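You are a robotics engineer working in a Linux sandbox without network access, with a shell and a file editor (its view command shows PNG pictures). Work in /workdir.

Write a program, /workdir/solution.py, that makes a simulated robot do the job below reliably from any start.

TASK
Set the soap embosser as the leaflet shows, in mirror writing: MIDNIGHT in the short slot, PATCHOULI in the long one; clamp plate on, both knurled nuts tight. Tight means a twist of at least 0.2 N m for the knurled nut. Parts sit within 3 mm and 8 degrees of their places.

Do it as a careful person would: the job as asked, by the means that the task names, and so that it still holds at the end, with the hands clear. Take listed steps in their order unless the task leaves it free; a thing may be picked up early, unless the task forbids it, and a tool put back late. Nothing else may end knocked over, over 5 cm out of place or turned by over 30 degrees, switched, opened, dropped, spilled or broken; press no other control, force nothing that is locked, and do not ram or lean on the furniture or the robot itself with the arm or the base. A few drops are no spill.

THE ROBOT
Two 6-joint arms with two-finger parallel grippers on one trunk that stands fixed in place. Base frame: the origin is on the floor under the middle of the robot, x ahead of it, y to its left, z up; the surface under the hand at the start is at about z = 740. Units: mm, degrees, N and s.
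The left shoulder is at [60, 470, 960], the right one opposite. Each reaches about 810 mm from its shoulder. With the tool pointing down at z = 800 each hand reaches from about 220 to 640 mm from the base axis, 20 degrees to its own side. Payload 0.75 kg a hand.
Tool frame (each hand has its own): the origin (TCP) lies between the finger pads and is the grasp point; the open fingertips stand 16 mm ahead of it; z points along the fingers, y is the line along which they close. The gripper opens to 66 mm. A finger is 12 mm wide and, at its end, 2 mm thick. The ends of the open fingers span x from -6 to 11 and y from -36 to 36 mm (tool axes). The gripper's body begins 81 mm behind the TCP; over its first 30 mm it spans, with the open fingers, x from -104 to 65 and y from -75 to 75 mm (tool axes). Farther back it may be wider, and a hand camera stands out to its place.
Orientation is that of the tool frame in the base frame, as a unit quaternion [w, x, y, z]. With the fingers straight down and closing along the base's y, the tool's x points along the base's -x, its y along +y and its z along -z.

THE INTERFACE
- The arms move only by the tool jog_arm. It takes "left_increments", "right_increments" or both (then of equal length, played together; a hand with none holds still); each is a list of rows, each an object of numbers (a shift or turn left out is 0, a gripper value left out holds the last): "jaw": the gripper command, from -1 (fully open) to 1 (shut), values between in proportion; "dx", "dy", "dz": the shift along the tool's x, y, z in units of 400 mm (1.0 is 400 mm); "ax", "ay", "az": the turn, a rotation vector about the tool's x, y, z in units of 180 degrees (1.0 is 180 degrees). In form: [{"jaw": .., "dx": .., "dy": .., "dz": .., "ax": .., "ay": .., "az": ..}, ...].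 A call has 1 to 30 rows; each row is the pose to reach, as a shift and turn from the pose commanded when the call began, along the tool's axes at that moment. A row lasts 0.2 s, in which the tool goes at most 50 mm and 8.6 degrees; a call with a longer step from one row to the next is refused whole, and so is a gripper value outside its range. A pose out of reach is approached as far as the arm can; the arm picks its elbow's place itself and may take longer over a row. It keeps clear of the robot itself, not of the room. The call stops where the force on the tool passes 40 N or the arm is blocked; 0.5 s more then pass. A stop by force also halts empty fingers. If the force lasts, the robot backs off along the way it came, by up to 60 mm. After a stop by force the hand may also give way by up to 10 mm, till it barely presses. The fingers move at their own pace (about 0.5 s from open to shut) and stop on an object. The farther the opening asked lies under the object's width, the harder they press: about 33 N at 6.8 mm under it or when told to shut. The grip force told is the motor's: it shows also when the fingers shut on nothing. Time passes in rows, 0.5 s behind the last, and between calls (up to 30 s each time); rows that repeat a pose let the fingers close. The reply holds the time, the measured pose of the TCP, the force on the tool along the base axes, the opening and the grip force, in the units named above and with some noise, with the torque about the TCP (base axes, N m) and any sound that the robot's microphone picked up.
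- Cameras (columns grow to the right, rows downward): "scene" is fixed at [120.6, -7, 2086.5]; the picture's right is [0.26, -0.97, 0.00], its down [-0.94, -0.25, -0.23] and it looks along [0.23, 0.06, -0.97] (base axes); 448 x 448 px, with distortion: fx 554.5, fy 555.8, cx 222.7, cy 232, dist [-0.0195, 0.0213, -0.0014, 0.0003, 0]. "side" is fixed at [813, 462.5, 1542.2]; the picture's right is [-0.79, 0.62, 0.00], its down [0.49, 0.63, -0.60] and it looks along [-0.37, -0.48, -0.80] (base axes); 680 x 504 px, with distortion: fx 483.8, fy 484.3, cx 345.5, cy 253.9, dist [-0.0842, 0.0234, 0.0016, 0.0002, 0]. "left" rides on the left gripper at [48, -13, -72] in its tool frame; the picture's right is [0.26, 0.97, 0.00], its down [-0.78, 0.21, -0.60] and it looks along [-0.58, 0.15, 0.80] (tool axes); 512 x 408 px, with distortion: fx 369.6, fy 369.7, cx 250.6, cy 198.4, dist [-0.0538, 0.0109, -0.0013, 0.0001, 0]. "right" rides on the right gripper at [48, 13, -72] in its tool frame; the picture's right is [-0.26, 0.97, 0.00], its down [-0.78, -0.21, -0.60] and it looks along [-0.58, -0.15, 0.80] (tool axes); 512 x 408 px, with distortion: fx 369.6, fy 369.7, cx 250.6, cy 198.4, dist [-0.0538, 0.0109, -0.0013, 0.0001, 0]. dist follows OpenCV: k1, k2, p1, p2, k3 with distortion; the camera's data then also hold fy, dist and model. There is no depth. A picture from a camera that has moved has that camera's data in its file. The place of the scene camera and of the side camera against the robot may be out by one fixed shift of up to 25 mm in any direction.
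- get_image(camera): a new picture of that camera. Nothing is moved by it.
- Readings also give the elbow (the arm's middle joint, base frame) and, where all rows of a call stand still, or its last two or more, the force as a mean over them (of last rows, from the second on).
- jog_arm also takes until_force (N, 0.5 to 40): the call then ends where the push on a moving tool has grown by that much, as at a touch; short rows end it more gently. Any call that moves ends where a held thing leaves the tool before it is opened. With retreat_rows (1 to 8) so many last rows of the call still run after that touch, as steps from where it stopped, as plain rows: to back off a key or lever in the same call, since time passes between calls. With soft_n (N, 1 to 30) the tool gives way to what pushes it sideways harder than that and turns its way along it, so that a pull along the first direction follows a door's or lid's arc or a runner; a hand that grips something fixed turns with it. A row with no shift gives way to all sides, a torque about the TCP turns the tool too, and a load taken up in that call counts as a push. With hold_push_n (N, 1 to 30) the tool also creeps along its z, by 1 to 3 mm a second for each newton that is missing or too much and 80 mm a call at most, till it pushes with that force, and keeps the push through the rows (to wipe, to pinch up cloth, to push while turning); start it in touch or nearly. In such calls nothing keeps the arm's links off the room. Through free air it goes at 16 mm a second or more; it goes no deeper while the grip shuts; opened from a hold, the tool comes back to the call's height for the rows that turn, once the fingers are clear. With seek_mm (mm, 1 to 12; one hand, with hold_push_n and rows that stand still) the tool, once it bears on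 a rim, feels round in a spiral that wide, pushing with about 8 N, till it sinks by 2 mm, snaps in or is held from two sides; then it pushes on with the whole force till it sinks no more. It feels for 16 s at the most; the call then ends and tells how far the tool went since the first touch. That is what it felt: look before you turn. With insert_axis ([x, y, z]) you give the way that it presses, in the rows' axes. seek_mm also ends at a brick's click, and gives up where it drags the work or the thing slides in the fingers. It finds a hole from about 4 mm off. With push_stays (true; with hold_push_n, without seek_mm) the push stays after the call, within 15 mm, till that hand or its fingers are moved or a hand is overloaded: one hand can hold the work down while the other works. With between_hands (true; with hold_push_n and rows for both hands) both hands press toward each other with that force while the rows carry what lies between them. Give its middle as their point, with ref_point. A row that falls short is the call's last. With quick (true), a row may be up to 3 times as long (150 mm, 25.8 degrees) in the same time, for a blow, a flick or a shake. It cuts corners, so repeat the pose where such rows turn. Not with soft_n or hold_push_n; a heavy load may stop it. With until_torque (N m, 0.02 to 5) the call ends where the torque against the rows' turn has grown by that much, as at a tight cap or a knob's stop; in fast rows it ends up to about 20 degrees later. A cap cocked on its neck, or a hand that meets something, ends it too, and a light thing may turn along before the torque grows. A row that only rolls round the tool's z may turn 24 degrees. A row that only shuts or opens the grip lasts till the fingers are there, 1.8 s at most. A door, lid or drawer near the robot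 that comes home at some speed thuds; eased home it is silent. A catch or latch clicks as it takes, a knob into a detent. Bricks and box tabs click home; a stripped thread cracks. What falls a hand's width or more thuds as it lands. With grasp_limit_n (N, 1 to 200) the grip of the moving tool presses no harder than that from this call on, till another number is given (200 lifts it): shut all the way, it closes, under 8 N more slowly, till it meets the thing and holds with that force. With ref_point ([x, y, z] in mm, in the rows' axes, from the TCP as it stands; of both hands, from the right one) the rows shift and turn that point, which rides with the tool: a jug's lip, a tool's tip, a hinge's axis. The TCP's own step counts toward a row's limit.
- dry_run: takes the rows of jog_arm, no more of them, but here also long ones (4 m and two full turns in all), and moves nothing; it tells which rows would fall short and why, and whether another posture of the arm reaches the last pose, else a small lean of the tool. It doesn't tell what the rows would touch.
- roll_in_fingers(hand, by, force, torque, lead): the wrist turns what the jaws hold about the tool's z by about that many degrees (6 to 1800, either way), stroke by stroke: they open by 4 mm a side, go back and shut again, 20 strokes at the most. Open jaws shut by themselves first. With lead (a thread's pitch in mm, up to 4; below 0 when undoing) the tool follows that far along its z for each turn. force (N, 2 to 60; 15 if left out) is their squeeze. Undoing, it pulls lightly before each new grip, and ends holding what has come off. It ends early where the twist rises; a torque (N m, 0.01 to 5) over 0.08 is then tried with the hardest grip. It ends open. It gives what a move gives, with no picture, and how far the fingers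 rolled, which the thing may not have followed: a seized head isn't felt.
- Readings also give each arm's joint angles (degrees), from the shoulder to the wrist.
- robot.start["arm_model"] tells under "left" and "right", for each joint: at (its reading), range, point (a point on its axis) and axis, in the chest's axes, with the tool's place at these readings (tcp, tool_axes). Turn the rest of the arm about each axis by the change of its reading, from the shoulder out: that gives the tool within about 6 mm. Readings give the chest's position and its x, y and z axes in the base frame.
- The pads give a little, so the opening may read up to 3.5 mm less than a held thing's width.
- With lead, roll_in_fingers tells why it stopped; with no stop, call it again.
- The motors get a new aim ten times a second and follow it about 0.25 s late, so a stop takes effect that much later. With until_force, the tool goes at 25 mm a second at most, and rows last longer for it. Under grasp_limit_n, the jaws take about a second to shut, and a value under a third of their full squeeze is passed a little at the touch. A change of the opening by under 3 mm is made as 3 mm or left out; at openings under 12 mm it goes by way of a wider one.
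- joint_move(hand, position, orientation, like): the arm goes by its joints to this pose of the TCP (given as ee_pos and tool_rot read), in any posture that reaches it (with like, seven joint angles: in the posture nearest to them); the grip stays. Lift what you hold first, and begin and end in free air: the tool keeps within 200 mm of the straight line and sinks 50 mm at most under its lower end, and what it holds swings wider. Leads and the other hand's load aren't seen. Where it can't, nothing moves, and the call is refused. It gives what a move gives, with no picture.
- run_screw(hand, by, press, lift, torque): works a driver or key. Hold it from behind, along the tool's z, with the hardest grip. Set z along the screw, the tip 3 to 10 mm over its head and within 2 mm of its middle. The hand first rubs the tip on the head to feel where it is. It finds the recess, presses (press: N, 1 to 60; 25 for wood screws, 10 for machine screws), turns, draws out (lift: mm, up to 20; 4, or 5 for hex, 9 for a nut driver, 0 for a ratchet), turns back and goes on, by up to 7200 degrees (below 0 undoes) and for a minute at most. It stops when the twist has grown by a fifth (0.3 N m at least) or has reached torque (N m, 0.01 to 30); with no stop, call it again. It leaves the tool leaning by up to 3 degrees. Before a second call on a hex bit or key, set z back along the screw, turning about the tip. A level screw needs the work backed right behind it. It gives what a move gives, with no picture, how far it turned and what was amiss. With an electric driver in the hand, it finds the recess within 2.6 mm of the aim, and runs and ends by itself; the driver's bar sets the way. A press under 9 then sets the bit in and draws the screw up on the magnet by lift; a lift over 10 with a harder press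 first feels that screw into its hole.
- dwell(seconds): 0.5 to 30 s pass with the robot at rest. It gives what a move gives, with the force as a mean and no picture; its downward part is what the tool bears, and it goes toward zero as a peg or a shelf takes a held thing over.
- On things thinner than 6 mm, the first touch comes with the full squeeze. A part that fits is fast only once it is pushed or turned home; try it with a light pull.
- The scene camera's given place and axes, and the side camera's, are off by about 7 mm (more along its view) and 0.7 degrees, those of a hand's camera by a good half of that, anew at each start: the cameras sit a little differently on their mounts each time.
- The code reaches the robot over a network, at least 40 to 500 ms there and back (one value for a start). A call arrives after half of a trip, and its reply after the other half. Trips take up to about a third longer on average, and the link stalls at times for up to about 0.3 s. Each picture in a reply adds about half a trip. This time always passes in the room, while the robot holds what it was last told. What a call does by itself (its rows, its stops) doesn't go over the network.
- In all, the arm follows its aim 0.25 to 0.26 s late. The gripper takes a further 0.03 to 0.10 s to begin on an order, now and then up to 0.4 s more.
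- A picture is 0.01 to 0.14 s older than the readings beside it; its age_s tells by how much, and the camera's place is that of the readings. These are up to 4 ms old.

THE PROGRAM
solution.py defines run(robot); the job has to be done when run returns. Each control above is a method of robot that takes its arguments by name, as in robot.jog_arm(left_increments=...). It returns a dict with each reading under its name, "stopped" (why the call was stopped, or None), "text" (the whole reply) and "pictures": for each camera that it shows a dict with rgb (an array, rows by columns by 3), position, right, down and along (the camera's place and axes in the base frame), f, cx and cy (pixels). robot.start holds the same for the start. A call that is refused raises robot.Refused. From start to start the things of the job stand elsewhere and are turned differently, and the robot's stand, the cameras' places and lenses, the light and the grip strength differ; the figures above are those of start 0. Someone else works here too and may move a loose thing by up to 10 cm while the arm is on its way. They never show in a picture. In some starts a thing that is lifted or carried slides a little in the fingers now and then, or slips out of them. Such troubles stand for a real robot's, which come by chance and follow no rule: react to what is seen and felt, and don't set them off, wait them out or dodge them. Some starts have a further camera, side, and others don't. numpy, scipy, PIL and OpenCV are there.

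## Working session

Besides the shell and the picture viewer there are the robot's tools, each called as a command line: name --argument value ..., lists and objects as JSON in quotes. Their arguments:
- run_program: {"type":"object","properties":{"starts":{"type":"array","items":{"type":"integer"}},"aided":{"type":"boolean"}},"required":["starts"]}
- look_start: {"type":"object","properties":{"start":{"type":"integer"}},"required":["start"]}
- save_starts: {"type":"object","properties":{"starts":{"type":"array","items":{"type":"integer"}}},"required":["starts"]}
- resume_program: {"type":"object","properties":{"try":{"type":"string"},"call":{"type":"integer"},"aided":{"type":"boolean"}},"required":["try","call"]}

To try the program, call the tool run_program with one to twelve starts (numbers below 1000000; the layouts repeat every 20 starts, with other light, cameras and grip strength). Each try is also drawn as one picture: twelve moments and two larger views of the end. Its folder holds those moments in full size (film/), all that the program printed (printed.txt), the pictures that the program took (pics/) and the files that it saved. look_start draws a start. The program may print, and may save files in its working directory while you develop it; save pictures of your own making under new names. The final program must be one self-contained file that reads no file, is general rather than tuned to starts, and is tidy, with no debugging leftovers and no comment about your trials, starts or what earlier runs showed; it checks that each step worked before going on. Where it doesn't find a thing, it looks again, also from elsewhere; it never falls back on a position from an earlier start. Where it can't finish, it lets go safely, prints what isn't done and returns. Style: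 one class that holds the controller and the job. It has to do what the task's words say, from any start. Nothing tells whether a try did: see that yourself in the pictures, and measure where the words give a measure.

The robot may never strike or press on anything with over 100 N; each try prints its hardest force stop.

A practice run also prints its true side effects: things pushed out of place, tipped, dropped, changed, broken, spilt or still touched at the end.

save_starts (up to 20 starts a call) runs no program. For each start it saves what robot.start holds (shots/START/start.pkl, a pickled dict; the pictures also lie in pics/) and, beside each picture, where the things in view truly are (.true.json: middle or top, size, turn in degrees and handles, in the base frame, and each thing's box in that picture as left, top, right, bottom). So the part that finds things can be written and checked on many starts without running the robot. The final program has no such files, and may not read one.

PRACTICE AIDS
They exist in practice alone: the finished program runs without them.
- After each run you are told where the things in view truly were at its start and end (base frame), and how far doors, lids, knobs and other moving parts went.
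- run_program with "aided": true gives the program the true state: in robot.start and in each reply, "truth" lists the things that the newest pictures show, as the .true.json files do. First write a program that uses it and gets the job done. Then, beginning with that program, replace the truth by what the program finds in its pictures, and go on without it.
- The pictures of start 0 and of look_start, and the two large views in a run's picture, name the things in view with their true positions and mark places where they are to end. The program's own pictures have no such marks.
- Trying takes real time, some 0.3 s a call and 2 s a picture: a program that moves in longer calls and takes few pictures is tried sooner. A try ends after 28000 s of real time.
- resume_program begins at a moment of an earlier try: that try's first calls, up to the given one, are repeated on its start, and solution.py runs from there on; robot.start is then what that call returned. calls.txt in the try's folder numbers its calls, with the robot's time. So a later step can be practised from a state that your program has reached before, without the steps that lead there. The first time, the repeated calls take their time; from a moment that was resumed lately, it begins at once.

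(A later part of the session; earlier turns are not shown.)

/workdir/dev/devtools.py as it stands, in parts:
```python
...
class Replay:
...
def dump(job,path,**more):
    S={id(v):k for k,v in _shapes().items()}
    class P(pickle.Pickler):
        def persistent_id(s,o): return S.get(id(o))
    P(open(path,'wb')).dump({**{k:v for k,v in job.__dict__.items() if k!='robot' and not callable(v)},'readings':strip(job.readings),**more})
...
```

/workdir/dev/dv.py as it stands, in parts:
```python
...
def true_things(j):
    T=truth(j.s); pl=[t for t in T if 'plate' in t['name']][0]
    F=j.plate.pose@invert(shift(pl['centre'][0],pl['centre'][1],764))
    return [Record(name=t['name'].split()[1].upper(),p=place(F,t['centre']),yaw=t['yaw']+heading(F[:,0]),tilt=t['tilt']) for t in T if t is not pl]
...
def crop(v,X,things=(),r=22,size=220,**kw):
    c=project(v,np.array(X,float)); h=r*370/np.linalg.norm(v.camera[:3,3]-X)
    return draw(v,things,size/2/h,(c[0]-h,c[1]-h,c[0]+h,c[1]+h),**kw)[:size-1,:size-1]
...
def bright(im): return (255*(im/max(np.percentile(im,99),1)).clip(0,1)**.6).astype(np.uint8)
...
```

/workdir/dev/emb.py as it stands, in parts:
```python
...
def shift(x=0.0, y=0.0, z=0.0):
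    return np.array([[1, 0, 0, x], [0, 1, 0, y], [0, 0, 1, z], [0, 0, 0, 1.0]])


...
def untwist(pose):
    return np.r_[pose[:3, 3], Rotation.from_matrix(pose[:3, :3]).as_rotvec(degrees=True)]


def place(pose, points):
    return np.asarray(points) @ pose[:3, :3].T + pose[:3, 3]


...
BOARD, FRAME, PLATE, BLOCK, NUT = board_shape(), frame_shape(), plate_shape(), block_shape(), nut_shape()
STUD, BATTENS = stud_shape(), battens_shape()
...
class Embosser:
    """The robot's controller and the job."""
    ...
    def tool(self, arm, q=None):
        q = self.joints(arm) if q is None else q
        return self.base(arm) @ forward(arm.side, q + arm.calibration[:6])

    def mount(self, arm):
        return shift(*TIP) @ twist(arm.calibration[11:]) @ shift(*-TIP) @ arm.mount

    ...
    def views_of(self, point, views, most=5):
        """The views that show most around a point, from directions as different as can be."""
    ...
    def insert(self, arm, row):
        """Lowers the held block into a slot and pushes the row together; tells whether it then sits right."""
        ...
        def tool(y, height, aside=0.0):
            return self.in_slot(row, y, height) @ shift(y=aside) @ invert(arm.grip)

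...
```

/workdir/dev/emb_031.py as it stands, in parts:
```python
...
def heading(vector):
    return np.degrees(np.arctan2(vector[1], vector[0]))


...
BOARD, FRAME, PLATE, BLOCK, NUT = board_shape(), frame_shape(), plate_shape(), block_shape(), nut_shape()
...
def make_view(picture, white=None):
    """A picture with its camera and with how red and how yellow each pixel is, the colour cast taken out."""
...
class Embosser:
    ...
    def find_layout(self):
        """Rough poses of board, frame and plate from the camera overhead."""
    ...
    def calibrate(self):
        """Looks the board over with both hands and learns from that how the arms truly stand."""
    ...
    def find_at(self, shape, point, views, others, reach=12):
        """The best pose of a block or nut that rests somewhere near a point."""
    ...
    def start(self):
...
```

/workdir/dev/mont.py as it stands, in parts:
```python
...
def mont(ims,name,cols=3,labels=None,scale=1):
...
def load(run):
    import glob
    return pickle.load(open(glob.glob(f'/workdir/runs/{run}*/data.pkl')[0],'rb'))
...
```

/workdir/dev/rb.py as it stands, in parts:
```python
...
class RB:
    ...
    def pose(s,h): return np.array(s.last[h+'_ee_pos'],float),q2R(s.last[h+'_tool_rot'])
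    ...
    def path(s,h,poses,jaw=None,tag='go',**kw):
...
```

```bash
cd /workdir; sed -n 1233,1510p dev/emb.py
```

```text
            for index in range(0 if self.plate_on else len(blocks)):
                if not self.stays_set(row, index, views):
                    self.loose += blocks[index:]
                    del blocks[index:]
                    break
        self.survey(views)

    # Planning how to take a thing.

    def effort(self, arm, thing, pose, grip, things=None):
        """How awkward it is to take or to leave a thing at a pose with a grip, among the present or other things."""
        tool = pose @ invert(grip)
        q = self.solve(arm, tool)
        if leeway(q) < 2 or tool[2, 2] > -0.6:
            return np.inf
        if min(leeway(self.solve(arm, above)) for above in (backed_off(tool, 38), shift(z=45) @ tool)) < 0:
            return np.inf
        narrow = hand_points(min(width_along(thing.shape, grip[1]) + 8, FULL_OPENING))
        points = [place(backed_off(tool, way), hand)
                  for way, hand in ((0, narrow), (14, narrow), (38, hand_points(FULL_OPENING)))]
        failures = sum(np.linalg.norm(untwist(invert(tool) @ other)) < 20 for other in self.mishaps)
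        return (self.crowding(np.vstack(points), things or without(self.obstacles(), thing))
                + max(0, 14 - leeway(q)) / 3.5 + 4 * (1 + tool[2, 2]) + 5 * failures)

    def grasps(self, thing, pose, patience, wanted, skews=(0,), things=None):
        """The ways to take a thing that lies at a pose, the easiest first. The fingers square up a small skew."""
        found = []
        neighbours = [other for other in without(self.loose + self.fitted(), thing) if apart(other.pose, pose) < 35]
        for closing in thing.shape.closings:
            for tilt in self.TILTS if abs(pose[2, :3] @ closing) < 0.3 else ():
                grip = grip_on(thing.shape, pose, closing, tilt)
                finger = hand_points(width_along(thing.shape, closing) - 4)[:len(FINGER_POINTS)]
                pads = place(pose @ invert(grip), finger)
                pinching = 15 * any(distance(pads, other).min() < 0 for other in neighbours)
                for arm, skew in product(self.arms.values(), skews):
                    cost = wanted(arm, grip) + 2 * abs(closing[2]) + abs(skew) / 4
                    if cost < patience:
                        cost += self.effort(arm, thing, swivelled(pose, skew), grip, things) + pinching
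                    if cost < patience:
                        found.append(Record(cost=cost, arm=arm, grip=grip, tilt=tilt, skew=skew, stop=None))
        return sorted(found, key=lambda grasp: grasp.cost)

    def free_spots(self, thing, away, least_room=21):
        """Places on the board to set something down, with their costs, the best first.

        They lie as nearly as may be so far away from where the hands pass things to each other."""
        points = place(self.board.pose, grid(range(-104, 105, 8), range(-248, 249, 8), [8]))
        room = np.min([distance(points, other) for other in without(self.obstacles(), thing, self.board)], 0)
        costs = (45 - room.clip(0, 45)) / 12 + abs(np.hypot(points[:, 0] - 340, points[:, 1] - 40) - away) / 70
        costs += abs(place(invert(self.board.pose), points)[:, 0]) > 100
        spots = []
        for i in np.argsort(costs):
            if room[i] > least_room and all(np.linalg.norm(points[i] - point) > 36 for _, point in spots):
                spots.append((costs[i], points[i]))
        return spots[:14]

    def plan(self, thing, wanted, stop_counts=(0, 1, 2), away=0):
        """The first move of the shortest way that ends with a wanted grip on a thing.

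        At the last stop the thing stands upright, at an earlier one it lies as it does now.
        What is upside down is only laid on its side."""
        attitudes = {1: np.eye(4), 2: np.eye(4)}
        if thing.pose[2, 2] < -0.7:
            wanted, stop_counts, attitudes = lambda arm, grip: 0, [1], {1: turn_y(97) @ turn_z(90)}
        elif not upright(thing):
            attitudes[2][:3, :3] = thing.pose[:3, :3]

        def best_grasp(pose, stops):
            key = (pose.round(2).tobytes(), stops)
            if key not in known and stops:
                grasps = self.grasps(thing, pose, patience,
                                     lambda arm, grip: 0 if attitudes[stops][2, :3] @ grip[2, :3] < -0.6 else np.inf,
                                     self.SKEWS if pose is thing.pose and patience > 10 else (0,))
                known[key] = None
                for grasp in grasps[:24]:
                    cost, grasp.stop = best_stop(grasp.arm, grasp.grip, stops)
                    grasp.cost += cost
                    if grasp.cost < (known[key].cost if known[key] else np.inf):
                        known[key] = grasp
            elif key not in known:
                known[key] = [*self.grasps(thing, pose, patience, wanted), None][0]
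            return known[key]

        def best_stop(arm, grip, stops):
            key = (arm.name, grip[:3, :3].round(2).tobytes(), stops)
            if key not in known:
                known[key] = np.inf, None
                for penalty, (x, y, _) in spots:
                    for yaw in range(0, 360, 20) if penalty + 5 * stops < known[key][0] else ():
                        stop = resting(thing.shape, turn_z(yaw) @ attitudes[stops], x, y, BOARD_Z)
                        rest = leeway(self.solve(arm, stop @ invert(grip))) > 4 and best_grasp(stop, stops - 1)
                        if rest and penalty + rest.cost < known[key][0]:
                            effort = self.effort(arm, thing, stop, grip)
                            if effort < min(patience, known[key][0] - penalty - rest.cost):
                                known[key] = penalty + rest.cost + effort, stop
            return known[key]

        for patience, least_room in ((8, 21), (20, 21), (20, 17), (60, 17)):
            known, spots = {}, self.free_spots(thing, away, least_room)
            for count in stop_counts:
                if best_grasp(thing.pose, count):
                    return best_grasp(thing.pose, count)
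        raise RuntimeError("no way to take it was found")

    # Taking and leaving things.

    def set_jaws(self, arm, opening, **options):
        self.play(arm, [arm.command] * 2, opening, **options)

    def confirm(self, thing, view):
        """Takes over a thing's pose from a near view, and its letter too if that is clear."""
        found = self.refind(thing, view)
        self.note("confirm", found.score, found.count, reading(found), untwist(invert(thing.pose) @ found.pose))
        if found.score < 0.4:
            self.lost.append(thing.pose[:3, 3])
            raise RuntimeError("it is not where it should be")
        thing.pose = found.pose
        if reading(found):
            thing.letters = np.maximum(thing.letters, found.letters) if reading(thing) else found.letters

    def misjudged(self, block, view):
        """Whether a near view shows a block to lie another way round than was thought; its pose is then put right."""
        other = self.find_at(BLOCK, block.pose[:3, 3], [view], without(self.obstacles(), block), 6)
        turn = invert(block.pose) @ other.pose
        if min(turn[2, 2], abs(turn[1, 1])) > 0.7 or other.score < self.refind(block, view).score + 0.05:
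            return False
        self.note("misjudged", other.score, turn[2, 2], turn[1, 1])
        vars(block).update(vars(other))
        return True

    def approach(self, thing, grasp):
        """Brings a hand over a thing and makes sure of where it is; gives the view."""
        self.use(grasp.arm)
        self.attempt = swivelled(thing.pose, grasp.skew) @ invert(grasp.grip)
        self.travel(grasp.arm, backed_off(self.attempt, 38), opening=FULL_OPENING)
        view = self.look(grasp.arm)
        self.confirm(thing, view)
        return view

    def pick(self, thing, grasp):
        arm = grasp.arm
        thing.pose = swivelled(thing.pose, grasp.skew)
        grip = grip_on(thing.shape, thing.pose, grasp.grip[1, :3], grasp.tilt)
        tool, tip = thing.pose @ invert(grip), shift(*TIP)
        self.slide(arm, backed_off(tool, 20), opening=width_along(thing.shape, grip[1]) + 8 + abs(grasp.skew) / 3)
        self.settle(arm, backed_off(tool, 20), [1.5, 1, 2, 2, 2, 2], tip, 2)
        self.slide(arm, tool)
        self.settle(arm, tool, [1.2, 1, 1.2, 2, 2, 2], tip, 2)
        self.note("at", untwist(invert(tool) @ self.tool(arm)))
        self.set_jaws(arm, 0)
        if not -5 < self.opening(arm) - width_along(thing.shape, grip[1]) < 2.5:
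            raise RuntimeError("the fingers did not close on it")
        arm.held, arm.source, arm.grip = thing, thing.pose, invert(self.tool(arm)) @ thing.pose
        arm.grip = shift(arm.grip[0, 3] - grip[0, 3], 0, arm.grip[2, 3] - grip[2, 3]) @ grip
        self.slide(arm, shift(z=45) @ tool, pace=15)
        self.check_grip(arm)
        self.attempt = None

    def check_grip(self, arm):
        """Looks how the held thing lies in the fingers; gives the view."""
        thing, view = arm.held, self.look(arm)
        if abs(self.opening(arm) - width_along(thing.shape, arm.grip[1]) + 1.5) > 3.5:
            raise RuntimeError("it is not in the fingers as it should be")
        tool, steps = self.tool(arm, view.joints), np.arange(-7, 7.1, 0.4)
        found = fit(thing.shape, tool @ arm.grip, [view], [1, 0.4, 1, 0.5, 2, 0.5], (7, 5, 3, 2), axes=tool)
        self.note("grip", self.opening(arm), found.score, found.count, untwist(invert(tool) @ found.pose @ invert(arm.grip) @ shift(*TIP)) - [*TIP, 0, 0, 0])
        if found.score < 0.6:
            offsets = grid(steps, [0], steps) @ tool[:3, :3].T
            guess, = search_edges(thing.shape, [tool @ arm.grip], offsets, [view], [], 1)
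            slid = fit(thing.shape, guess, [view], [1, 0.4, 1, 0.5, 2, 0.5], (4, 3, 2), axes=tool)
            self.note("slid", slid.score, untwist(invert(tool) @ slid.pose @ invert(arm.grip) @ shift(*TIP)) - [*TIP, 0, 0, 0])
            if slid.score > found.score + 0.15:
                found = slid
        if found.score > 0.3:
            arm.grip = invert(tool) @ found.pose
        thing.pose = tool @ arm.grip
        return view

    def release(self, arm):
        """Lets go where the hand is, draws back and looks."""
        thing, tool = arm.held, self.tool(arm)
        thing.pose, arm.held = tool @ arm.grip, None
        self.set_jaws(arm, self.opening(arm) + 8)
        self.slide(arm, backed_off(tool, 38))
        self.set_jaws(arm, FULL_OPENING)
        return self.look(arm)

    def put_down(self, arm, pose):
        thing = arm.held
        self.travel(arm, shift(z=35) @ pose @ invert(arm.grip))
        self.check_grip(arm)
        tool = pose @ invert(arm.grip)
        self.slide(arm, shift(z=4) @ tool)
        self.settle(arm, shift(z=4) @ tool, [2, 2, 1, 2, 2, 4], arm.grip, 2)
        self.slide(arm, shift(z=-0.5) @ tool, pace=4, free=False)
        view = self.release(arm)
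        thing.pose = shift(*thing.pose[:2, 3] - pose[:2, 3]) @ pose
        self.confirm(thing, view)

    def free_hand(self, arm):
        """Puts back what a hand holds, lets go of what it grips and draws it out of the work."""
        if not arm.in_step:
            self.resync(arm)
        if arm.held and self.opening(arm) > 4:
            tool = shift(z=1) @ arm.source @ invert(arm.grip)
            self.travel(arm, shift(z=35) @ tool)
            self.slide(arm, tool, free=False)
            self.release(arm)
        elif arm.held:
            self.lost += [point * [1, 1, 0] + [0, 0, BOARD_Z] for point in (arm.source[:3, 3], self.tool(arm)[:3, 3])]
        arm.held = None
        if self.tool(arm)[2, 3] < 815:
            self.set_jaws(arm, self.opening(arm) + 10)
            self.slide(arm, backed_off(self.tool(arm), 40))
        self.set_jaws(arm, FULL_OPENING)
        self.park(arm)

    def set_aside(self, thing):
        grasp = self.plan(thing, lambda arm, grip: 0, (1, 2), self.ASIDE)
        self.approach(thing, grasp)
        self.pick(thing, grasp)
        self.put_down(grasp.arm, grasp.stop)

    def clear(self, base):
        """Sets aside whatever lies loose on the frame or on the plate."""
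        for thing in sorted(self.loose, key=lambda thing: -thing.pose[1, 3]):
            if (abs(place(invert(base.pose), thing.pose[:3, 3])[:2]) < base.shape.face[2, :2]).all():
                self.set_aside(thing)

    def haul(self, thing):
        """Pinches a thing at the edge of reach however it lies, carries it closer and finds it there anew."""
        pinches, lowest = [], place(thing.pose, thing.shape.corners)[:, 2].min()
        for arm, turn, tilt, short in product(self.arms.values(), (-10, 0, 10), range(28, 50, 3), (0, 2, 4, 6)):
            yaw = heading(thing.pose[:3, 3] - arm.shoulder[:3, 3]) + turn
            tip = shift(*thing.pose[:2, 3], lowest + 5) @ turn_z(yaw) @ shift(x=-short)
            grip = invert(tip @ pointing(0, tilt) @ shift(*-TIP)) @ thing.pose
            cost = self.effort(arm, thing, thing.pose, grip) + short / 2
            pinches.append(Record(cost=cost, arm=arm, grip=grip, skew=0))
        pinch = min(pinches, key=lambda pinch: pinch.cost)
        arm, attitude = pinch.arm, shift(*-thing.pose[:3, 3]) @ thing.pose
        stops = [(penalty, resting(thing.shape, turn_z(yaw) @ attitude, x, y, BOARD_Z + 1))
                 for penalty, (x, y, _) in self.free_spots(thing, self.ASIDE, 28) for yaw in range(-90, 91, 15)]
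        cost, stop = min([(penalty + self.effort(arm, thing, stop, pinch.grip), stop) for penalty, stop in stops],
                         key=lambda option: option[0], default=(np.inf, None))
        self.note("haul", arm.name, pinch.cost, cost, untwist(pinch.grip))
        if pinch.cost + cost > 40:
            return
        self.approach(thing, pinch)
        tool = thing.pose @ invert(pinch.grip)
        self.slide(arm, backed_off(tool, 20), opening=2 * thing.shape.radius + 8)
        self.slide(arm, tool)
        self.settle(arm, tool, [1.2, 2, 1.2, 2, 2, 2], shift(*TIP), 3)
        self.note("at", untwist(invert(tool) @ self.tool(arm)))
        self.set_jaws(arm, 0)
        if self.opening(arm) < 8:
            raise RuntimeError("the fingers did not close on it")
        arm.held, arm.source, arm.grip = thing, thing.pose, invert(self.tool(arm)) @ thing.pose
        self.slide(arm, shift(z=45) @ tool, pace=15)
        self.travel(arm, shift(z=35) @ stop @ invert(arm.grip))
        self.slide(arm, stop @ invert(arm.grip), pace=6, free=False)
        self.release(arm)
        self.attempt = None
        vars(thing).update(vars(self.inspect(thing, [])))

    def bring_within_reach(self, thing):
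        """Moves a thing that no proper grip reaches, or that will be much harder to take with the frame filled."""
        filled = [self.board, self.battens, self.frame]
        filled += [Record(shape=BLOCK, pose=self.in_slot(row, y)) for row in WORDS for y in range(-56, 57, 14)]
        filled += [Record(shape=PLATE, pose=self.on_frame())] * (thing.shape is NUT)

        def least_cost(skews, things=None):
            return min([60] + [grasp.cost for grasp in self.grasps(thing, thing.pose, 60, lambda *_: 0, skews, things)])

        skews, now = (0,), least_cost((0,))
        if now > 20:
            skews, now = self.SKEWS, least_cost(self.SKEWS)
        self.note("hemmed", reading(thing) or "?n"[thing.shape is NUT], thing.pose[:3, 3], now)
        if now > 40:
```

```bash
cd /workdir; wc -l dev/laytest.py; tail -4 dev/laytest.py | cut -c1-220; ls -la dev | cut -c24- | head -50; sed -n 1510,1635p dev/emb.py
```

```text
23 dev/laytest.py
print(np.min([r[3] for r in R],0),np.max([r[3] for r in R],0))
R=[test(s,common.start(s)['pictures']['scene'],s) for s in sorted(map(int,os.listdir('/workdir/shots')))]
print(len(R))
for r in sorted(R,key=lambda r:-r[1])[:8]: print(*r)

t     4096 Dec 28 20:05 .
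t     4096 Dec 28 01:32 ..
t     4096 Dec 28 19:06 __pycache__
t     2260 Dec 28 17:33 build.py
t     2053 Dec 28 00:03 cal.py
t    50411 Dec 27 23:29 cal004_start15.pkl
t    50411 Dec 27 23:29 cal004_start22.pkl
t    10144 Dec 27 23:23 cams15.pkl
t      454 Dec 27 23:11 common.py
t     4108 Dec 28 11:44 devtools.py
t     5549 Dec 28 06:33 dv.py
t      323 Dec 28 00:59 ed.py
t   111023 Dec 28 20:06 emb.py
t    77232 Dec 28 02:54 emb_013.py
t    87983 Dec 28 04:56 emb_014.py
t    93080 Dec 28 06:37 emb_016.py
t   100617 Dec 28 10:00 emb_022.py
t   107327 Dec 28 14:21 emb_027.py
t   108938 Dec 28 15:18 emb_029.py
t   110786 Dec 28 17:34 emb_031.py
t      662 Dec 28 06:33 ev.py
t   107471 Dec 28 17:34 final.py
t   209024 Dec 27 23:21 fm15.npy
t     2506 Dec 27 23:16 geo.py
t     1891 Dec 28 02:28 jl.py
t     1376 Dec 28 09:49 knurl.py
t     1328 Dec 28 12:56 laytest.py
t   262788 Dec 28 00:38 letters.pkl
t     1069 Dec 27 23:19 mont.py
t      168 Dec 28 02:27 nt.sh
t      774 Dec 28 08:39 nutlog.py
t     4096 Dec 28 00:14 parts
t     2068 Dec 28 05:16 plansim.py
t      988 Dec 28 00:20 prep.py
t     2864 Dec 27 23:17 rb.py
t     2020 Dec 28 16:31 recal.py
t      533 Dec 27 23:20 t1.py
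t      575 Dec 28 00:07 t10.py
t      628 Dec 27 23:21 t2.py
t     3711 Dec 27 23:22 t3.py
t      943 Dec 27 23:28 t4.py
t     3545 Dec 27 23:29 t5.py
t     2934 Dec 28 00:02 t6.py
t     2756 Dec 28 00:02 t7.py
t     2701 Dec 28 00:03 t8.py
t     2540 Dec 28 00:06 t9.py
t      841 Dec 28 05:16 t_.py
t      716 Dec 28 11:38 tlog.py
t      956 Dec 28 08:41 tq.py
        if now > 40:
            self.haul(thing)
        elif distance(thing.pose[None, :3, 3], self.frame)[0] < 110 and least_cost(skews, filled) > now + 10:
            self.set_aside(thing)

    # Setting the letters.

    def in_slot(self, row, y, height=0.0):
        """The pose of a block in a slot, or so far above its floor."""
        return self.frame.pose @ shift(row * SLOT_X, y, BLOCK_HEIGHT / 2 - SLOT_DEPTH + height) @ turn_z(-90)

    def along_slot(self, thing):
        return place(invert(self.frame.pose), thing.pose[:3, 3])[1]

    def slot_places(self, arm, row, grip):
        """Where along its slot the next block comes down and where it ends, as far in as the arm reaches."""
        end, count = SLOT_HALF[row] - 1, len(self.rows[row])
        last = self.along_slot(self.rows[row][-1]) if count else -end - BLOCK_WIDTH / 2
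        final = BLOCK_WIDTH * (count + 0.5) - end
        while final < end and leeway(self.solve(arm, self.in_slot(row, final) @ invert(grip))) < 3.5:
            final += 1
        return max(final, last + BLOCK_WIDTH + 3.5), final

    def setting_cost(self, row, thing, flips):
        """What it costs to set a block from a grip: by the left hand, which leans over the slot's free end."""
        left, costs = self.arms["left"], {}
        for tilt in (12, 20, 28, 34):
            grip = grip_on(BLOCK, np.eye(4), np.array([0, 1, 0]), tilt)
            start, final = self.slot_places(left, row, grip)
            behind = final - BLOCK_WIDTH * (len(self.rows[row]) + 0.5) + SLOT_HALF[row] - 1
            effort = self.effort(left, thing, self.in_slot(row, start, 3), grip)
            costs[tilt] = (min(effort, 6) + abs(tilt - 25) / 10 + behind / 5, grip)
        least = min(cost for cost, _ in costs.values())

        def wanted(arm, grip):
            matches = [cost for flip in flips if arm is left for cost, setting in costs.values()
                       if abs((grip @ turn_z(flip) - setting)[:3, :3]).max() < 0.05]
            return min(matches, default=np.inf) - least

        return wanted

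    def sight_frame(self, view):
        """Follows the frame, which may slide, in a near view; that also makes up for the arm's own errors."""
        others = [other for other in without(self.obstacles(), self.frame, self.board)
                  if apart(other.pose, self.frame.pose) < 170]
        guess = level(self.frame.pose, BOARD_Z + FRAME_HEIGHT)
        found = fit(FRAME, guess, [view], (2, 1.5, 0.8, 0.2, 0.3, 1), (8, 5, 3, 2), others)
        if found.score < 0.75:
            found = max(found, self.refind(self.frame, view, 12), key=lambda found: found.score)
        self.note("frame", found.score, found.count, untwist(invert(self.frame.pose) @ found.pose), found.spread)
        if found.score < 0.5:
            raise RuntimeError("the frame is not where it was")
        self.move_frame(found.pose)

    def sits_right(self, row, index, views):
        """Whether the views show a block of a row down in its slot with the right letter, the right way up."""
        block, letter = self.rows[row][index], WORDS[row][index]
        others, rated = without(self.obstacles(), block, self.board), []
        for along in (-2, 0, 2, 4, 6):
            guess = self.in_slot(row, self.along_slot(block) + along)
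            found = judge(fit(BLOCK, guess, views, [1.5, 0.8, 0.5, 1.5, 1.5, 2], (4, 3, 2), others), views)
            if found.letters is not None:
                rated.append((found.score + 2 * found.letters.max(), found))
        if not rated:
            return False
        found = max(rated, key=lambda entry: entry[0])[1]
        seat = self.in_slot(row, self.along_slot(found))
        miss, match = untwist(invert(seat) @ found.pose), found.letters[LETTERS.index(letter), 0]
        self.note("sits", letter, found.score, found.count, match, found.letters.max(), self.along_slot(found) - self.along_slot(block), miss)
        if match < max(0.6, found.letters.max() - 0.08) or (abs(miss) > [1, 2.2, 2.5, 5, 5, 7]).any():
            return False
        block.pose = seat
        return True

    def stays_set(self, row, index, views):
        """Whether a block of a row sits right, by the views at hand or else by closer ones."""
        top = self.rows[row][index].pose[:3, 3] + [0, 0, 12]
        return (self.sits_right(row, index, self.views_of(top, views)) or
                self.sits_right(row, index, self.close_views(top, [(-0.5, 0.3, 1), (0.2, 0.4, 1)])))

    def insert(self, arm, row):
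        """Lowers the held block into a slot and pushes the row together; tells whether it then sits right."""
        thing = arm.held
        start, final = self.slot_places(arm, row, arm.grip)
        self.travel(arm, self.in_slot(row, start, 34) @ invert(arm.grip))
        self.sight_frame(self.check_grip(arm))
        down = min(start, SLOT_HALF[row] - 1.6 - BLOCK_WIDTH / 2)
        sole = arm.grip @ shift(z=-BLOCK_HEIGHT / 2)

        def tool(y, height, aside=0.0):
            return self.in_slot(row, y, height) @ shift(y=aside) @ invert(arm.grip)

        def where():
            return untwist(invert(self.in_slot(row, 0, -BLOCK_HEIGHT / 2)) @ self.tool(arm) @ sole)

        def move(y, height, aside, **options):
            x, v, z = where()[:3]
            way = self.in_slot(row, 0)[:3, :3] @ [-y - x, 0 if aside is None else aside - v, height - z]
            self.slide(arm, shift(*way) @ self.tool(arm), pace=3, **options)

        self.slide(arm, tool(start, 30))
        self.settle(arm, tool(start, 30), [1.2, 1.2, 4, 2, 2, 1.5], sole, 2)
        for aside in (0, 0, 1, -1, 2, -2):
            self.slide(arm, tool(start, 9.5, aside))
            self.note("near", where())
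            self.settle(arm, tool(start, 9.5, aside), [1, 0.45, 1.2, 1.5, 1.5, 1.2], sole)
            self.note("over", start, final, where())
            if down < start - 1:
                move(down, 9, aside, free=False)
                self.note("beside", where())
            move(down, 0.5, None, free=False)
            self.note("down", where())
            if where()[2] < 3.5:
                break
            self.slide(arm, tool(start, 16))
        else:
            raise RuntimeError("it did not go into its slot")
        if -where()[0] > final - 0.3:
            move(final - 1, 0.5, 0, free=False)
        self.note("pushed", where())
        self.loose = without(self.loose, thing)
        self.rows[row].append(thing)
        view = self.release(arm)
        for behind, block in enumerate(self.rows[row][::-1]):
            block.pose = self.in_slot(row, final - behind * BLOCK_WIDTH)
        self.sight_frame(view)
```

```bash
cd /workdir; export OMP_NUM_THREADS=1; grep -n -E "CHECK letter [1-4] of MID|haul|plan|hemmed [?DHI]" runs/032_start318/notes.txt | head -24 | cut -c1-130
cat > t.py <<'E'
import glob,json,os,numpy as np
for run in ('031_start318','032_start318'):
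    out=[]
    for f in sorted(glob.glob(f'runs/{run}/pics/*.json'),key=lambda f:int(os.path.basename(f).split('_')[0]))[:150]:
        n,c=os.path.basename(f)[:-5].split('_'); d=json.load(open(f))
        if int(n)>=30: 
            p=np.array(d['position']); a=np.array(d['along']); t=p+a*(755-p[2])/a[2]
            if p[2]<900: out.append('%s%s(%d,%d)'%(n,c[0],*t[:2]))
    print(run,' '.join(out[:60]))
E
python3 t.py
```

```text
4:100 CHECK letter 1 of MIDNIGHT
8:100 hemmed H [561.3 -55.8 761.7] 0.49
10:100 hemmed I [593.2 177.3 753.1] 0.13
11:100 hemmed ? [589.6 250.8 746.9] 5.77
12:100 hemmed ? [604.7 223.8 747.9] 0.09
13:100 plan M M True left -20 4.13 True
20:119 plan M M True left 34 0.68 False
35:153 CHECK letter 2 of MIDNIGHT
39:153 hemmed H [561.3 -55.8 761.7] 0.49
41:153 hemmed I [593.2 177.3 753.1] 0.13
42:153 hemmed ? [589.6 250.8 746.9] 5.77
43:153 hemmed ? [604.7 223.8 747.9] 0.09
44:153 plan I I True right 0 4.65 True
51:172 plan I I True left 34 1.85 False
63:197 CHECK letter 3 of MIDNIGHT
67:197 hemmed H [561.3 -55.8 761.7] 0.49
69:197 hemmed I [593.2 177.3 753.1] 0.13
70:197 hemmed ? [589.6 250.8 746.9] 5.77
71:197 hemmed ? [604.7 223.8 747.9] 0.09
72:197 plan D None False right 0 9.14 True
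80:213 plan D None False left -40 6.26 True
87:237 plan D None False left -20 14.43 True
95:255 plan D None False left 45 5.77 True
102:273 plan D None False left 12 10.05 True
031_start318 105l(615,216) 107l(601,211) 111l(487,156) 116l(550,-63) 127r(485,-145) 133l(507,115) 189l(596,227) 191l(588,235) 199r(490,106) 211l(506,-113) 218l(595,225) 223l(306,-1) 228l(399,-40) 238l(385,166) 244l(378,160) 246l(359,16) 254l(351,-9) 256l(575,-274) 271l(578,-264) 275r(502,-309) 283r(504,-313) 285r(403,-149) 291r(408,-146) 295l(472,-286) 300l(502,-314) 302l(596,-280) 313l(596,-303) 317r(304,-125) 322r(305,-124) 324r(365,-112) 330r(366,-108) 333l(342,-131) 343l(643,-282) 349l(623,-218) 356l(259,-55) 362l(260,-60) 365l(374,191) 371l(374,195) 373l(392,191) 382l(397,176) 384l(573,208) 391l(567,211) 397l(665,193) 405l(673,194) 407l(326,83) 413l(330,82) 416l(454,374) 423l(475,427) 425l(343,182) 434l(341,194) 436l(415,204) 443l(432,219) 445l(556,-182) 454l(577,-240)
032_start318 103r(557,-31) 107r(495,-79) 125l(508,118) 131l(400,-39) 141l(385,169) 148l(378,161) 150l(364,21) 158l(354,-9) 160l(566,-250) 185l(581,-267) 188r(501,-308) 196r(503,-315) 198r(407,-146) 205r(406,-148) 209l(470,-289) 217l(504,-320) 219l(597,-281) 232l(587,-289) 236r(302,-126) 241r(303,-123) 243r(363,-113) 249r(366,-106) 253l(343,-132) 262l(476,488) 270l(472,494) 278l(569,218) 284l(574,225) 286l(403,161) 294l(410,163) 297l(512,235) 303l(556,256) 305l(383,174) 313l(381,188) 316l(659,199) 323l(674,199) 325l(371,210) 331l(372,212) 335l(548,328) 340l(614,349) 342l(445,46) 349l(446,62) 351l(534,53) 361l(553,62) 363l(563,-185) 376l(566,-199) 379l(409,284) 386l(413,303) 388l(563,-179) 402l(562,-176) 405l(637,226) 411l(656,244) 413l(561,-164) 428l(558,-145) 430l(407,68) 439l(407,57) 441l(568,-161) 454l(567,-153) 457r(535,-84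) 466r(380,-156) 476l(482,-305)
```

```bash
cd /workdir; export OMP_NUM_THREADS=1
cat > dev/tl.py <<'E'
import sys; sys.path.insert(0,'/workdir/dev')
from dv import *
def timeline(run):
    k=Embosser(Replay('032_start318')); out=[]
    for f in sorted(glob.glob(f'/workdir/runs/{run}/pics/*.json'),key=lambda f:int(os.path.basename(f).split('_')[0])):
        n,c=os.path.basename(f)[:-5].split('_'); d=json.load(open(f))
        if c not in k.arms: continue
        C=shift(*d['position']); C[:3,:3]=np.array([d['right'],d['down'],d['along']]).T
        T=C@invert(k.arms[c].told_mount); out.append((int(n),c,T))
    return out
def show(run,lo,hi):
    s=[]; high=0
    for n,c,T in timeline(run):
        if not lo<=n<=hi: continue
        if T[2,3]>845: high+=1; continue
        if high: s.append('[%d high]'%high); high=0
        s.append('%d%s(%d,%d)'%(n,c[0],*place(T,np.array([0,0,48.]))[:2]))
    print(' '.join(s))
def raw(run,ns,cols=4,scale=.6,box=None):
    ims=[bright(cv2.imread([f for f in glob.glob(f'/workdir/runs/{run}/pics/{n:03d}_*.png')][0])[::-1,::-1].copy()) for n in ns]
    if box: ims=[im[box[1]:box[3],box[0]:box[2]] for im in ims]
    mont(ims,'/workdir/v/a.png',cols,ns,scale)
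E
python3 -c "
import sys; sys.path.insert(0,'dev')
from tl import *
show('031_start318',30,1300)"
```

```text
[27 high] 105l(569,238) 107l(572,179) 111l(536,189) 114l(460,152) 116l(454,-61) [1 high] 122r(528,-67) 124r(452,-101) 127r(447,-71) [1 high] 133l(429,114) 135l(447,78) 136l(448,78) [22 high] 189l(627,262) 191l(561,204) 193l(513,277) 196l(452,226) 199r(466,26) 202l(436,37) 206l(527,103) [1 high] 211l(421,-112) 215r(448,-139) 218l(626,262) 221l(561,204) 223l(299,67) 225l(251,-11) 228l(437,-30) 236l(444,-29) 238l(391,204) 244l(384,199) 246l(399,192) 254l(395,186) 256l(517,-55) 271l(520,-42) 275r(473,-272) 283r(473,-273) 285r(360,-156) 291r(361,-154) 295l(354,-161) 300l(364,-172) 302l(525,-30) 313l(523,-41) 317r(298,-162) 322r(298,-165) 324r(358,-152) 330r(360,-152) 333l(361,-155) 341l(365,-171) 343l(413,188) 349l(411,206) 351l(421,224) 353l(364,175) 356l(284,-18) 362l(287,-20) 365l(391,155) 371l(393,156) 373l(406,164) 382l(413,151) 384l(407,166) 391l(393,167) 393l(421,181) 395l(363,130) 397l(613,204) 405l(615,208) 407l(348,144) 413l(354,145) 416l(351,171) 423l(356,177) 425l(365,160) 434l(363,173) 436l(351,157) 443l(357,163) 445l(515,-34) [1 high] 456l(474,3) [24 high] 520r(544,-14) [1 high] 524r(352,134) 529l(277,86) 531l(532,229) 533l(555,208) 535l(410,184) 537l(356,135) 541r(525,-107) [1 high] 548l(360,284) 550l(306,235) 552l(457,112) 554l(483,74) 556l(430,69) [1 high] 560l(413,229) 562l(359,178) 566r(560,-106) 569r(482,-143) 571r(467,57) [1 high] 577l(501,-28) 585l(510,-36) 588l(546,198) 597l(537,200) 601r(513,-53) [24 high] 664l(415,181) 666l(357,134) 668l(621,265) 670l(557,208) 672l(416,228) 674l(355,180) 676l(340,239) 678l(304,166) 682r(521,-62) 684r(450,-97) 687r(505,-151) [1 high] 693l(362,282) 695l(302,236) 697l(457,73) 699l(475,35) 701l(539,184) 703l(568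,218) 705l(508,170) 707l(596,243) 714l(600,245) 716l(348,162) 725l(347,161) 728l(364,166) [26 high] 788r(318,152) 791l(283,86) 794l(509,246) 796l(452,220) 798l(417,227) 800l(358,177) 803l(523,100) [1 high] 808l(478,122) [1 high] 812l(311,26) 814l(250,-41) 816l(461,-68) 819r(438,-140) 823l(291,183) 825l(308,163) 827l(458,-66) 830r(537,-86) 833l(535,153) 839l(536,158) 841l(444,218) 849l(446,216) 852l(446,204) 857l(438,196) 859l(332,236) 865l(348,238) 867l(363,256) 875l(369,241) 877l(513,-39) 892l(515,-31) 894l(467,-2) [27 high] 963r(509,-106) 965r(528,-80) 969l(623,186) 971l(595,189) 973l(506,279) 975l(447,228) 977l(362,217) 979l(303,168) 981l(414,-74) 984r(440,-101) 987l(515,201) 989l(457,153) 992l(364,252) 995l(285,238) 997l(495,2) [1 high] 1002r(463,-123) 1004r(480,-146) [1 high] 1013r(525,-26) 1015r(461,55) [1 high] 1020l(462,64) [1 high] 1024l(417,-119) 1027r(444,-145) 1029r(460,-79) 1031r(477,-109) 1035l(363,217) 1037l(304,169) 1040r(498,-54) [1 high] 1046l(515,-9) 1052l(519,-21) 1054l(541,222) 1061l(534,216) 1064r(515,-45) 1073r(517,-36) 1075r(376,-200) 1081r(375,-215) [26 high] 1143l(566,230) 1145l(501,182) 1147l(340,143) 1149l(281,93) 1151l(413,229) 1153l(354,179) 1155l(364,266) 1158l(287,231) 1161r(374,-148) 1163r(347,-138) 1166l(452,-66) 1169r(431,-138) 1171r(460,16) 1174l(431,29) 1176l(230,137) 1178l(229,138) 1181r(372,-225) 1186r(376,-213) 1188r(350,-132) 1194r(361,-145) 1197l(350,-167) 1202l(364,-176) 1204l(513,-60) 1248l(508,-51) 1250l(595,165) 1255l(600,180) 1257l(511,-44) 1265l(511,-50) 1268l(361,175) 1275l(374,154) 1277l(363,-177) 1284l(367,-164) 1287r(386,-127) 1289r(324,-191)
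```

```bash
cd /workdir; export OMP_NUM_THREADS=1
cat >> dev/tl.py <<'E'
def picjob(run,like,module=None):
    "a job that sees the pictures of a try that has no log, in their order"
    E=(module or emb).Embosser; r=Replay(like); j=E(r); j.s=int(run.split('start')[1])%20
    files=[f for f in sorted(glob.glob(f'/workdir/runs/{run}/pics/*.png'),key=lambda f:int(os.path.basename(f).split('_')[0])) if not os.path.basename(f).startswith('000')]
    j.files=files
    def call(control,camera=None,**k):
        f=j.files.pop(0); n,c=os.path.basename(f)[:-4].split('_'); assert c==camera,(f,camera); j.last=int(n)
        d=json.load(open(f[:-4]+'.json')); d['rgb']=np.ascontiguousarray(cv2.imread(f)[...,::-1]); return {'pictures':{c:d}}
    j.call=call; j.travel=lambda *a,**k:None; j.park=lambda *a:None
    j.note=lambda *w:print(*[np.round(x,2) if not isinstance(x,str) else x for x in w])
    return j
E
cat > t.py <<'E'
import sys; sys.path.insert(0,'dev')
from tl import *
import emb_031
run=sys.argv[1]
j=picjob(run,'032_start318')
old={n:emb_031.make_view(j.robot.start['pictures'][n]).white for n in j.arms}
for n,a in j.arms.items(): a.white=old[n]
mv=emb.make_view; emb.make_view=emb_031.make_view
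j.find_layout(); reg=j.register
def register(v): reg(v); print(j.last,[len(m.points) for t,m in v.matches],end='; ')
j.register=register
V=j.calibrate(); print(run,j.last,len(V))
for a in j.arms.values(): print(a.calibration.round(1))
for t in (j.board,j.frame,j.plate): print(t.pose[:3,3],round(heading(t.pose[:,0]),1),end='; ')
T=true_things(j); print()
print(' '.join('%s:%.2f/%.2f'%(t.name,f.score,f.merit) for t in T for f in [j.find_at(BLOCK,t.p,V,[j.frame,j.plate])]))
pickle.dump(([{k:(x.name if k=='arm' else None if k in('matches','field') else x) for k,x in vars(v).items()} for v in V],[t.pose for t in (j.board,j.frame,j.plate)],{n:(a.calibration,a.mount) for n,a in j.arms.items()}),open(f'/tmp/{run}.pkl','wb'))
E
(python3 t.py 031_start318 > o1.txt 2>&1 & python3 t.py 032_start318 > o2.txt 2>&1; wait); tail -12 o1.txt | cut -c1-330; tail -12 o2.txt | cut -c1-330
```

```text
fingers left 0.82 [-1.89  4.2  -2.06 -0.12 -0.07  0.09]
12 [222, 243]; 15 [202, 319]; 17 [205, 326]; 20 [194, 308]; 23 [183, 289]; 25 [176, 301]; fingers right 0.9 [-0.45 -1.84 -5.04  0.15 -0.04 -0.18]
65 [211, 275]; 68 [204, 311]; 70 [205, 309]; 73 [209, 285]; 75 [214, 335]; 78 [180, 307]; 031_start318 99 32
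[ 0.  -0.2 -1.4 -3.9  3.3 -2.6  1.1 -4.1 -0.5  1.2  0.6  0.3  0.3 -0.6 -0.3 -0.1 -0.1]
[ 1.2 -0.1 -0.1 -2.6 -1.2 -4.  -1.1  4.1  1.8 -0.3  0.2 -0.4  0.1  0.1 -0.1 -0.1 -0.1]
[455.37  10.26 748.  ] 0.3; [503.56  10.92 762.  ] 0.3; [393.39  10.19 764.  ] 0.3; 
M:0.70/0.70 I:0.51/0.48 D:0.43/0.43 N:0.70/0.70 I:0.56/0.55 G:0.50/0.32 H:0.70/0.70 T:0.53/0.53 P:0.74/0.74 A:0.70/0.70 T:0.73/0.73 C:0.39/0.39 H:0.47/0.47 O:0.66/0.66 U:0.74/0.74
fingers left 0.8 [-1.89  4.2  -2.08 -0.11 -0.08  0.08]
12 [222, 242]; 15 [202, 315]; 17 [204, 306]; 20 [194, 305]; 23 [185, 285]; 25 [176, 302]; fingers right 0.92 [-0.44 -1.84 -5.04  0.15 -0.04 -0.18]
65 [172, 277]; 68 [204, 313]; 70 [207, 311]; 73 [209, 267]; 75 [214, 335]; 78 [180, 309]; 032_start318 99 32
[ 0.1  0.3 -1.1 -4.   3.  -2.4  1.1 -3.3  0.3  0.7  0.3  0.3  0.3 -0.5 -0.1 -0.1 -0.1]
[ 1.3 -0.2 -0.  -2.6 -1.2 -4.  -1.1  3.3  1.5 -0.3  0.2 -0.2  0.1  0.  -0.1 -0.2 -0.1]
[454.59  10.17 748.  ] 0.4; [502.71  10.98 762.  ] 0.4; [392.55   9.96 764.  ] 0.4; 
M:0.70/0.70 I:0.64/0.64 D:0.56/0.56 N:0.69/0.69 I:0.59/0.57 G:0.50/0.34 H:0.67/0.67 T:0.55/0.55 P:0.73/0.73 A:0.67/0.66 T:0.74/0.74 C:0.67/0.67 H:0.56/0.56 O:0.66/0.66 U:0.73/0.73
```

```bash
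cd /workdir; export OMP_NUM_THREADS=1
cat >> dev/tl.py <<'E'
def loadcal(run):
    j=picjob(run,'032_start318'); V,P,C=pickle.load(open(f'/tmp/{run}.pkl','rb'))
    j.board,j.frame,j.plate=[Record(shape=s,pose=p) for s,p in zip((BOARD,FRAME,PLATE),P)]; j.battens=Record(shape=BATTENS,pose=P[2])
    for n,a in j.arms.items(): a.calibration,a.mount=C[n]
    V=[Record(**{**v,'arm':j.arms[v['arm']]}) for v in V]
    return j,V
E
cat > t.py <<'E'
import sys; sys.path.insert(0,'dev')
from tl import *
j,V=loadcal('031_start318'); T=true_things(j); ims=[]; tags=[]
for i,v in enumerate(V):
    if v.arm.name=='left':
        m=j.tool(v.arm,v.joints)@j.mount(v.arm); d=untwist(invert(m)@v.camera)
        print(i,v.camera[:3,3].round(),d.round(1),end=' | ' if i%2==0 else '\n')
for name in ('C','G','D'):
    t=[t for t in T if t.name==name][0]
    f=j.find_at(BLOCK,t.p,V,[j.frame,j.plate])
    for v in j.views_of(t.p,V,6): ims.append(bright(crop(v,t.p,[f],30,180,mask=False))); tags.append('%s %d'%(name,[x is v for x in V].index(True)))
    while len(ims)%6: ims.append(ims[-1]*0); tags.append('')
mont(ims,'v/a.png',6,tags,1)
E
python3 t.py
```

```text
0 [351.  62. 984.] [-0.2  0.8  0.   0.  -0.  -0. ] | 1 [321. -31. 971.] [ 0.1  0.1 -0.2  0.   0.  -0.3]
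2 [316. -33. 986.] [ 0.2 -0.2 -0.   0.   0.  -0.3] | 3 [268.  16. 933.] [ 1.7  0.3  0.1  0.1 -0.3  0.2]
4 [ 458.   59. 1005.] [-0.2  0.3 -0.5  0.1 -0.2  0.1] | 5 [498. 139. 961.] [ 0.9  0.6  0.4  0.2 -0.  -0. ]
6 [524. 219. 967.] [-1.2  0.2  0.3 -0.  -0.1 -0.2] | 7 [450. 235. 988.] [ 0.1  0.7  0.7 -0.1 -0.1  0.1]
8 [491. 230. 976.] [-0.   0.4  0.3 -0.1 -0.   0. ] | 9 [293. 168. 989.] [ 1.7 -0.   0.5  0.1 -0.1  0.5]
10 [376. 251. 987.] [ 1.  -0.7  0.8  0.2 -0.2  0.5] | 11 [290. 320. 986.] [-0.  -0.8 -0.5  0.3 -0.1  0.1]
12 [265. 224. 988.] [ 1.4 -1.2 -0.5  0.4  0.3  0.2] | 13 [269.  11. 990.] [ 0.2  0.5  0.1 -0.   0.2 -0.2]
14 [514. 111. 955.] [ 0.3  0.2 -0.1 -0.1  0.   0.1] | 15 [490. 137. 989.] [-1.8 -1.7 -0.2  0.3 -0.2 -0.2]
16 [392. 140. 988.] [ 0.  -0.2  0.2  0.1 -0.  -0. ] | 17 [301. 143. 990.] [ 0.6  0.2 -0.2 -0.   0.2 -0. ]
```

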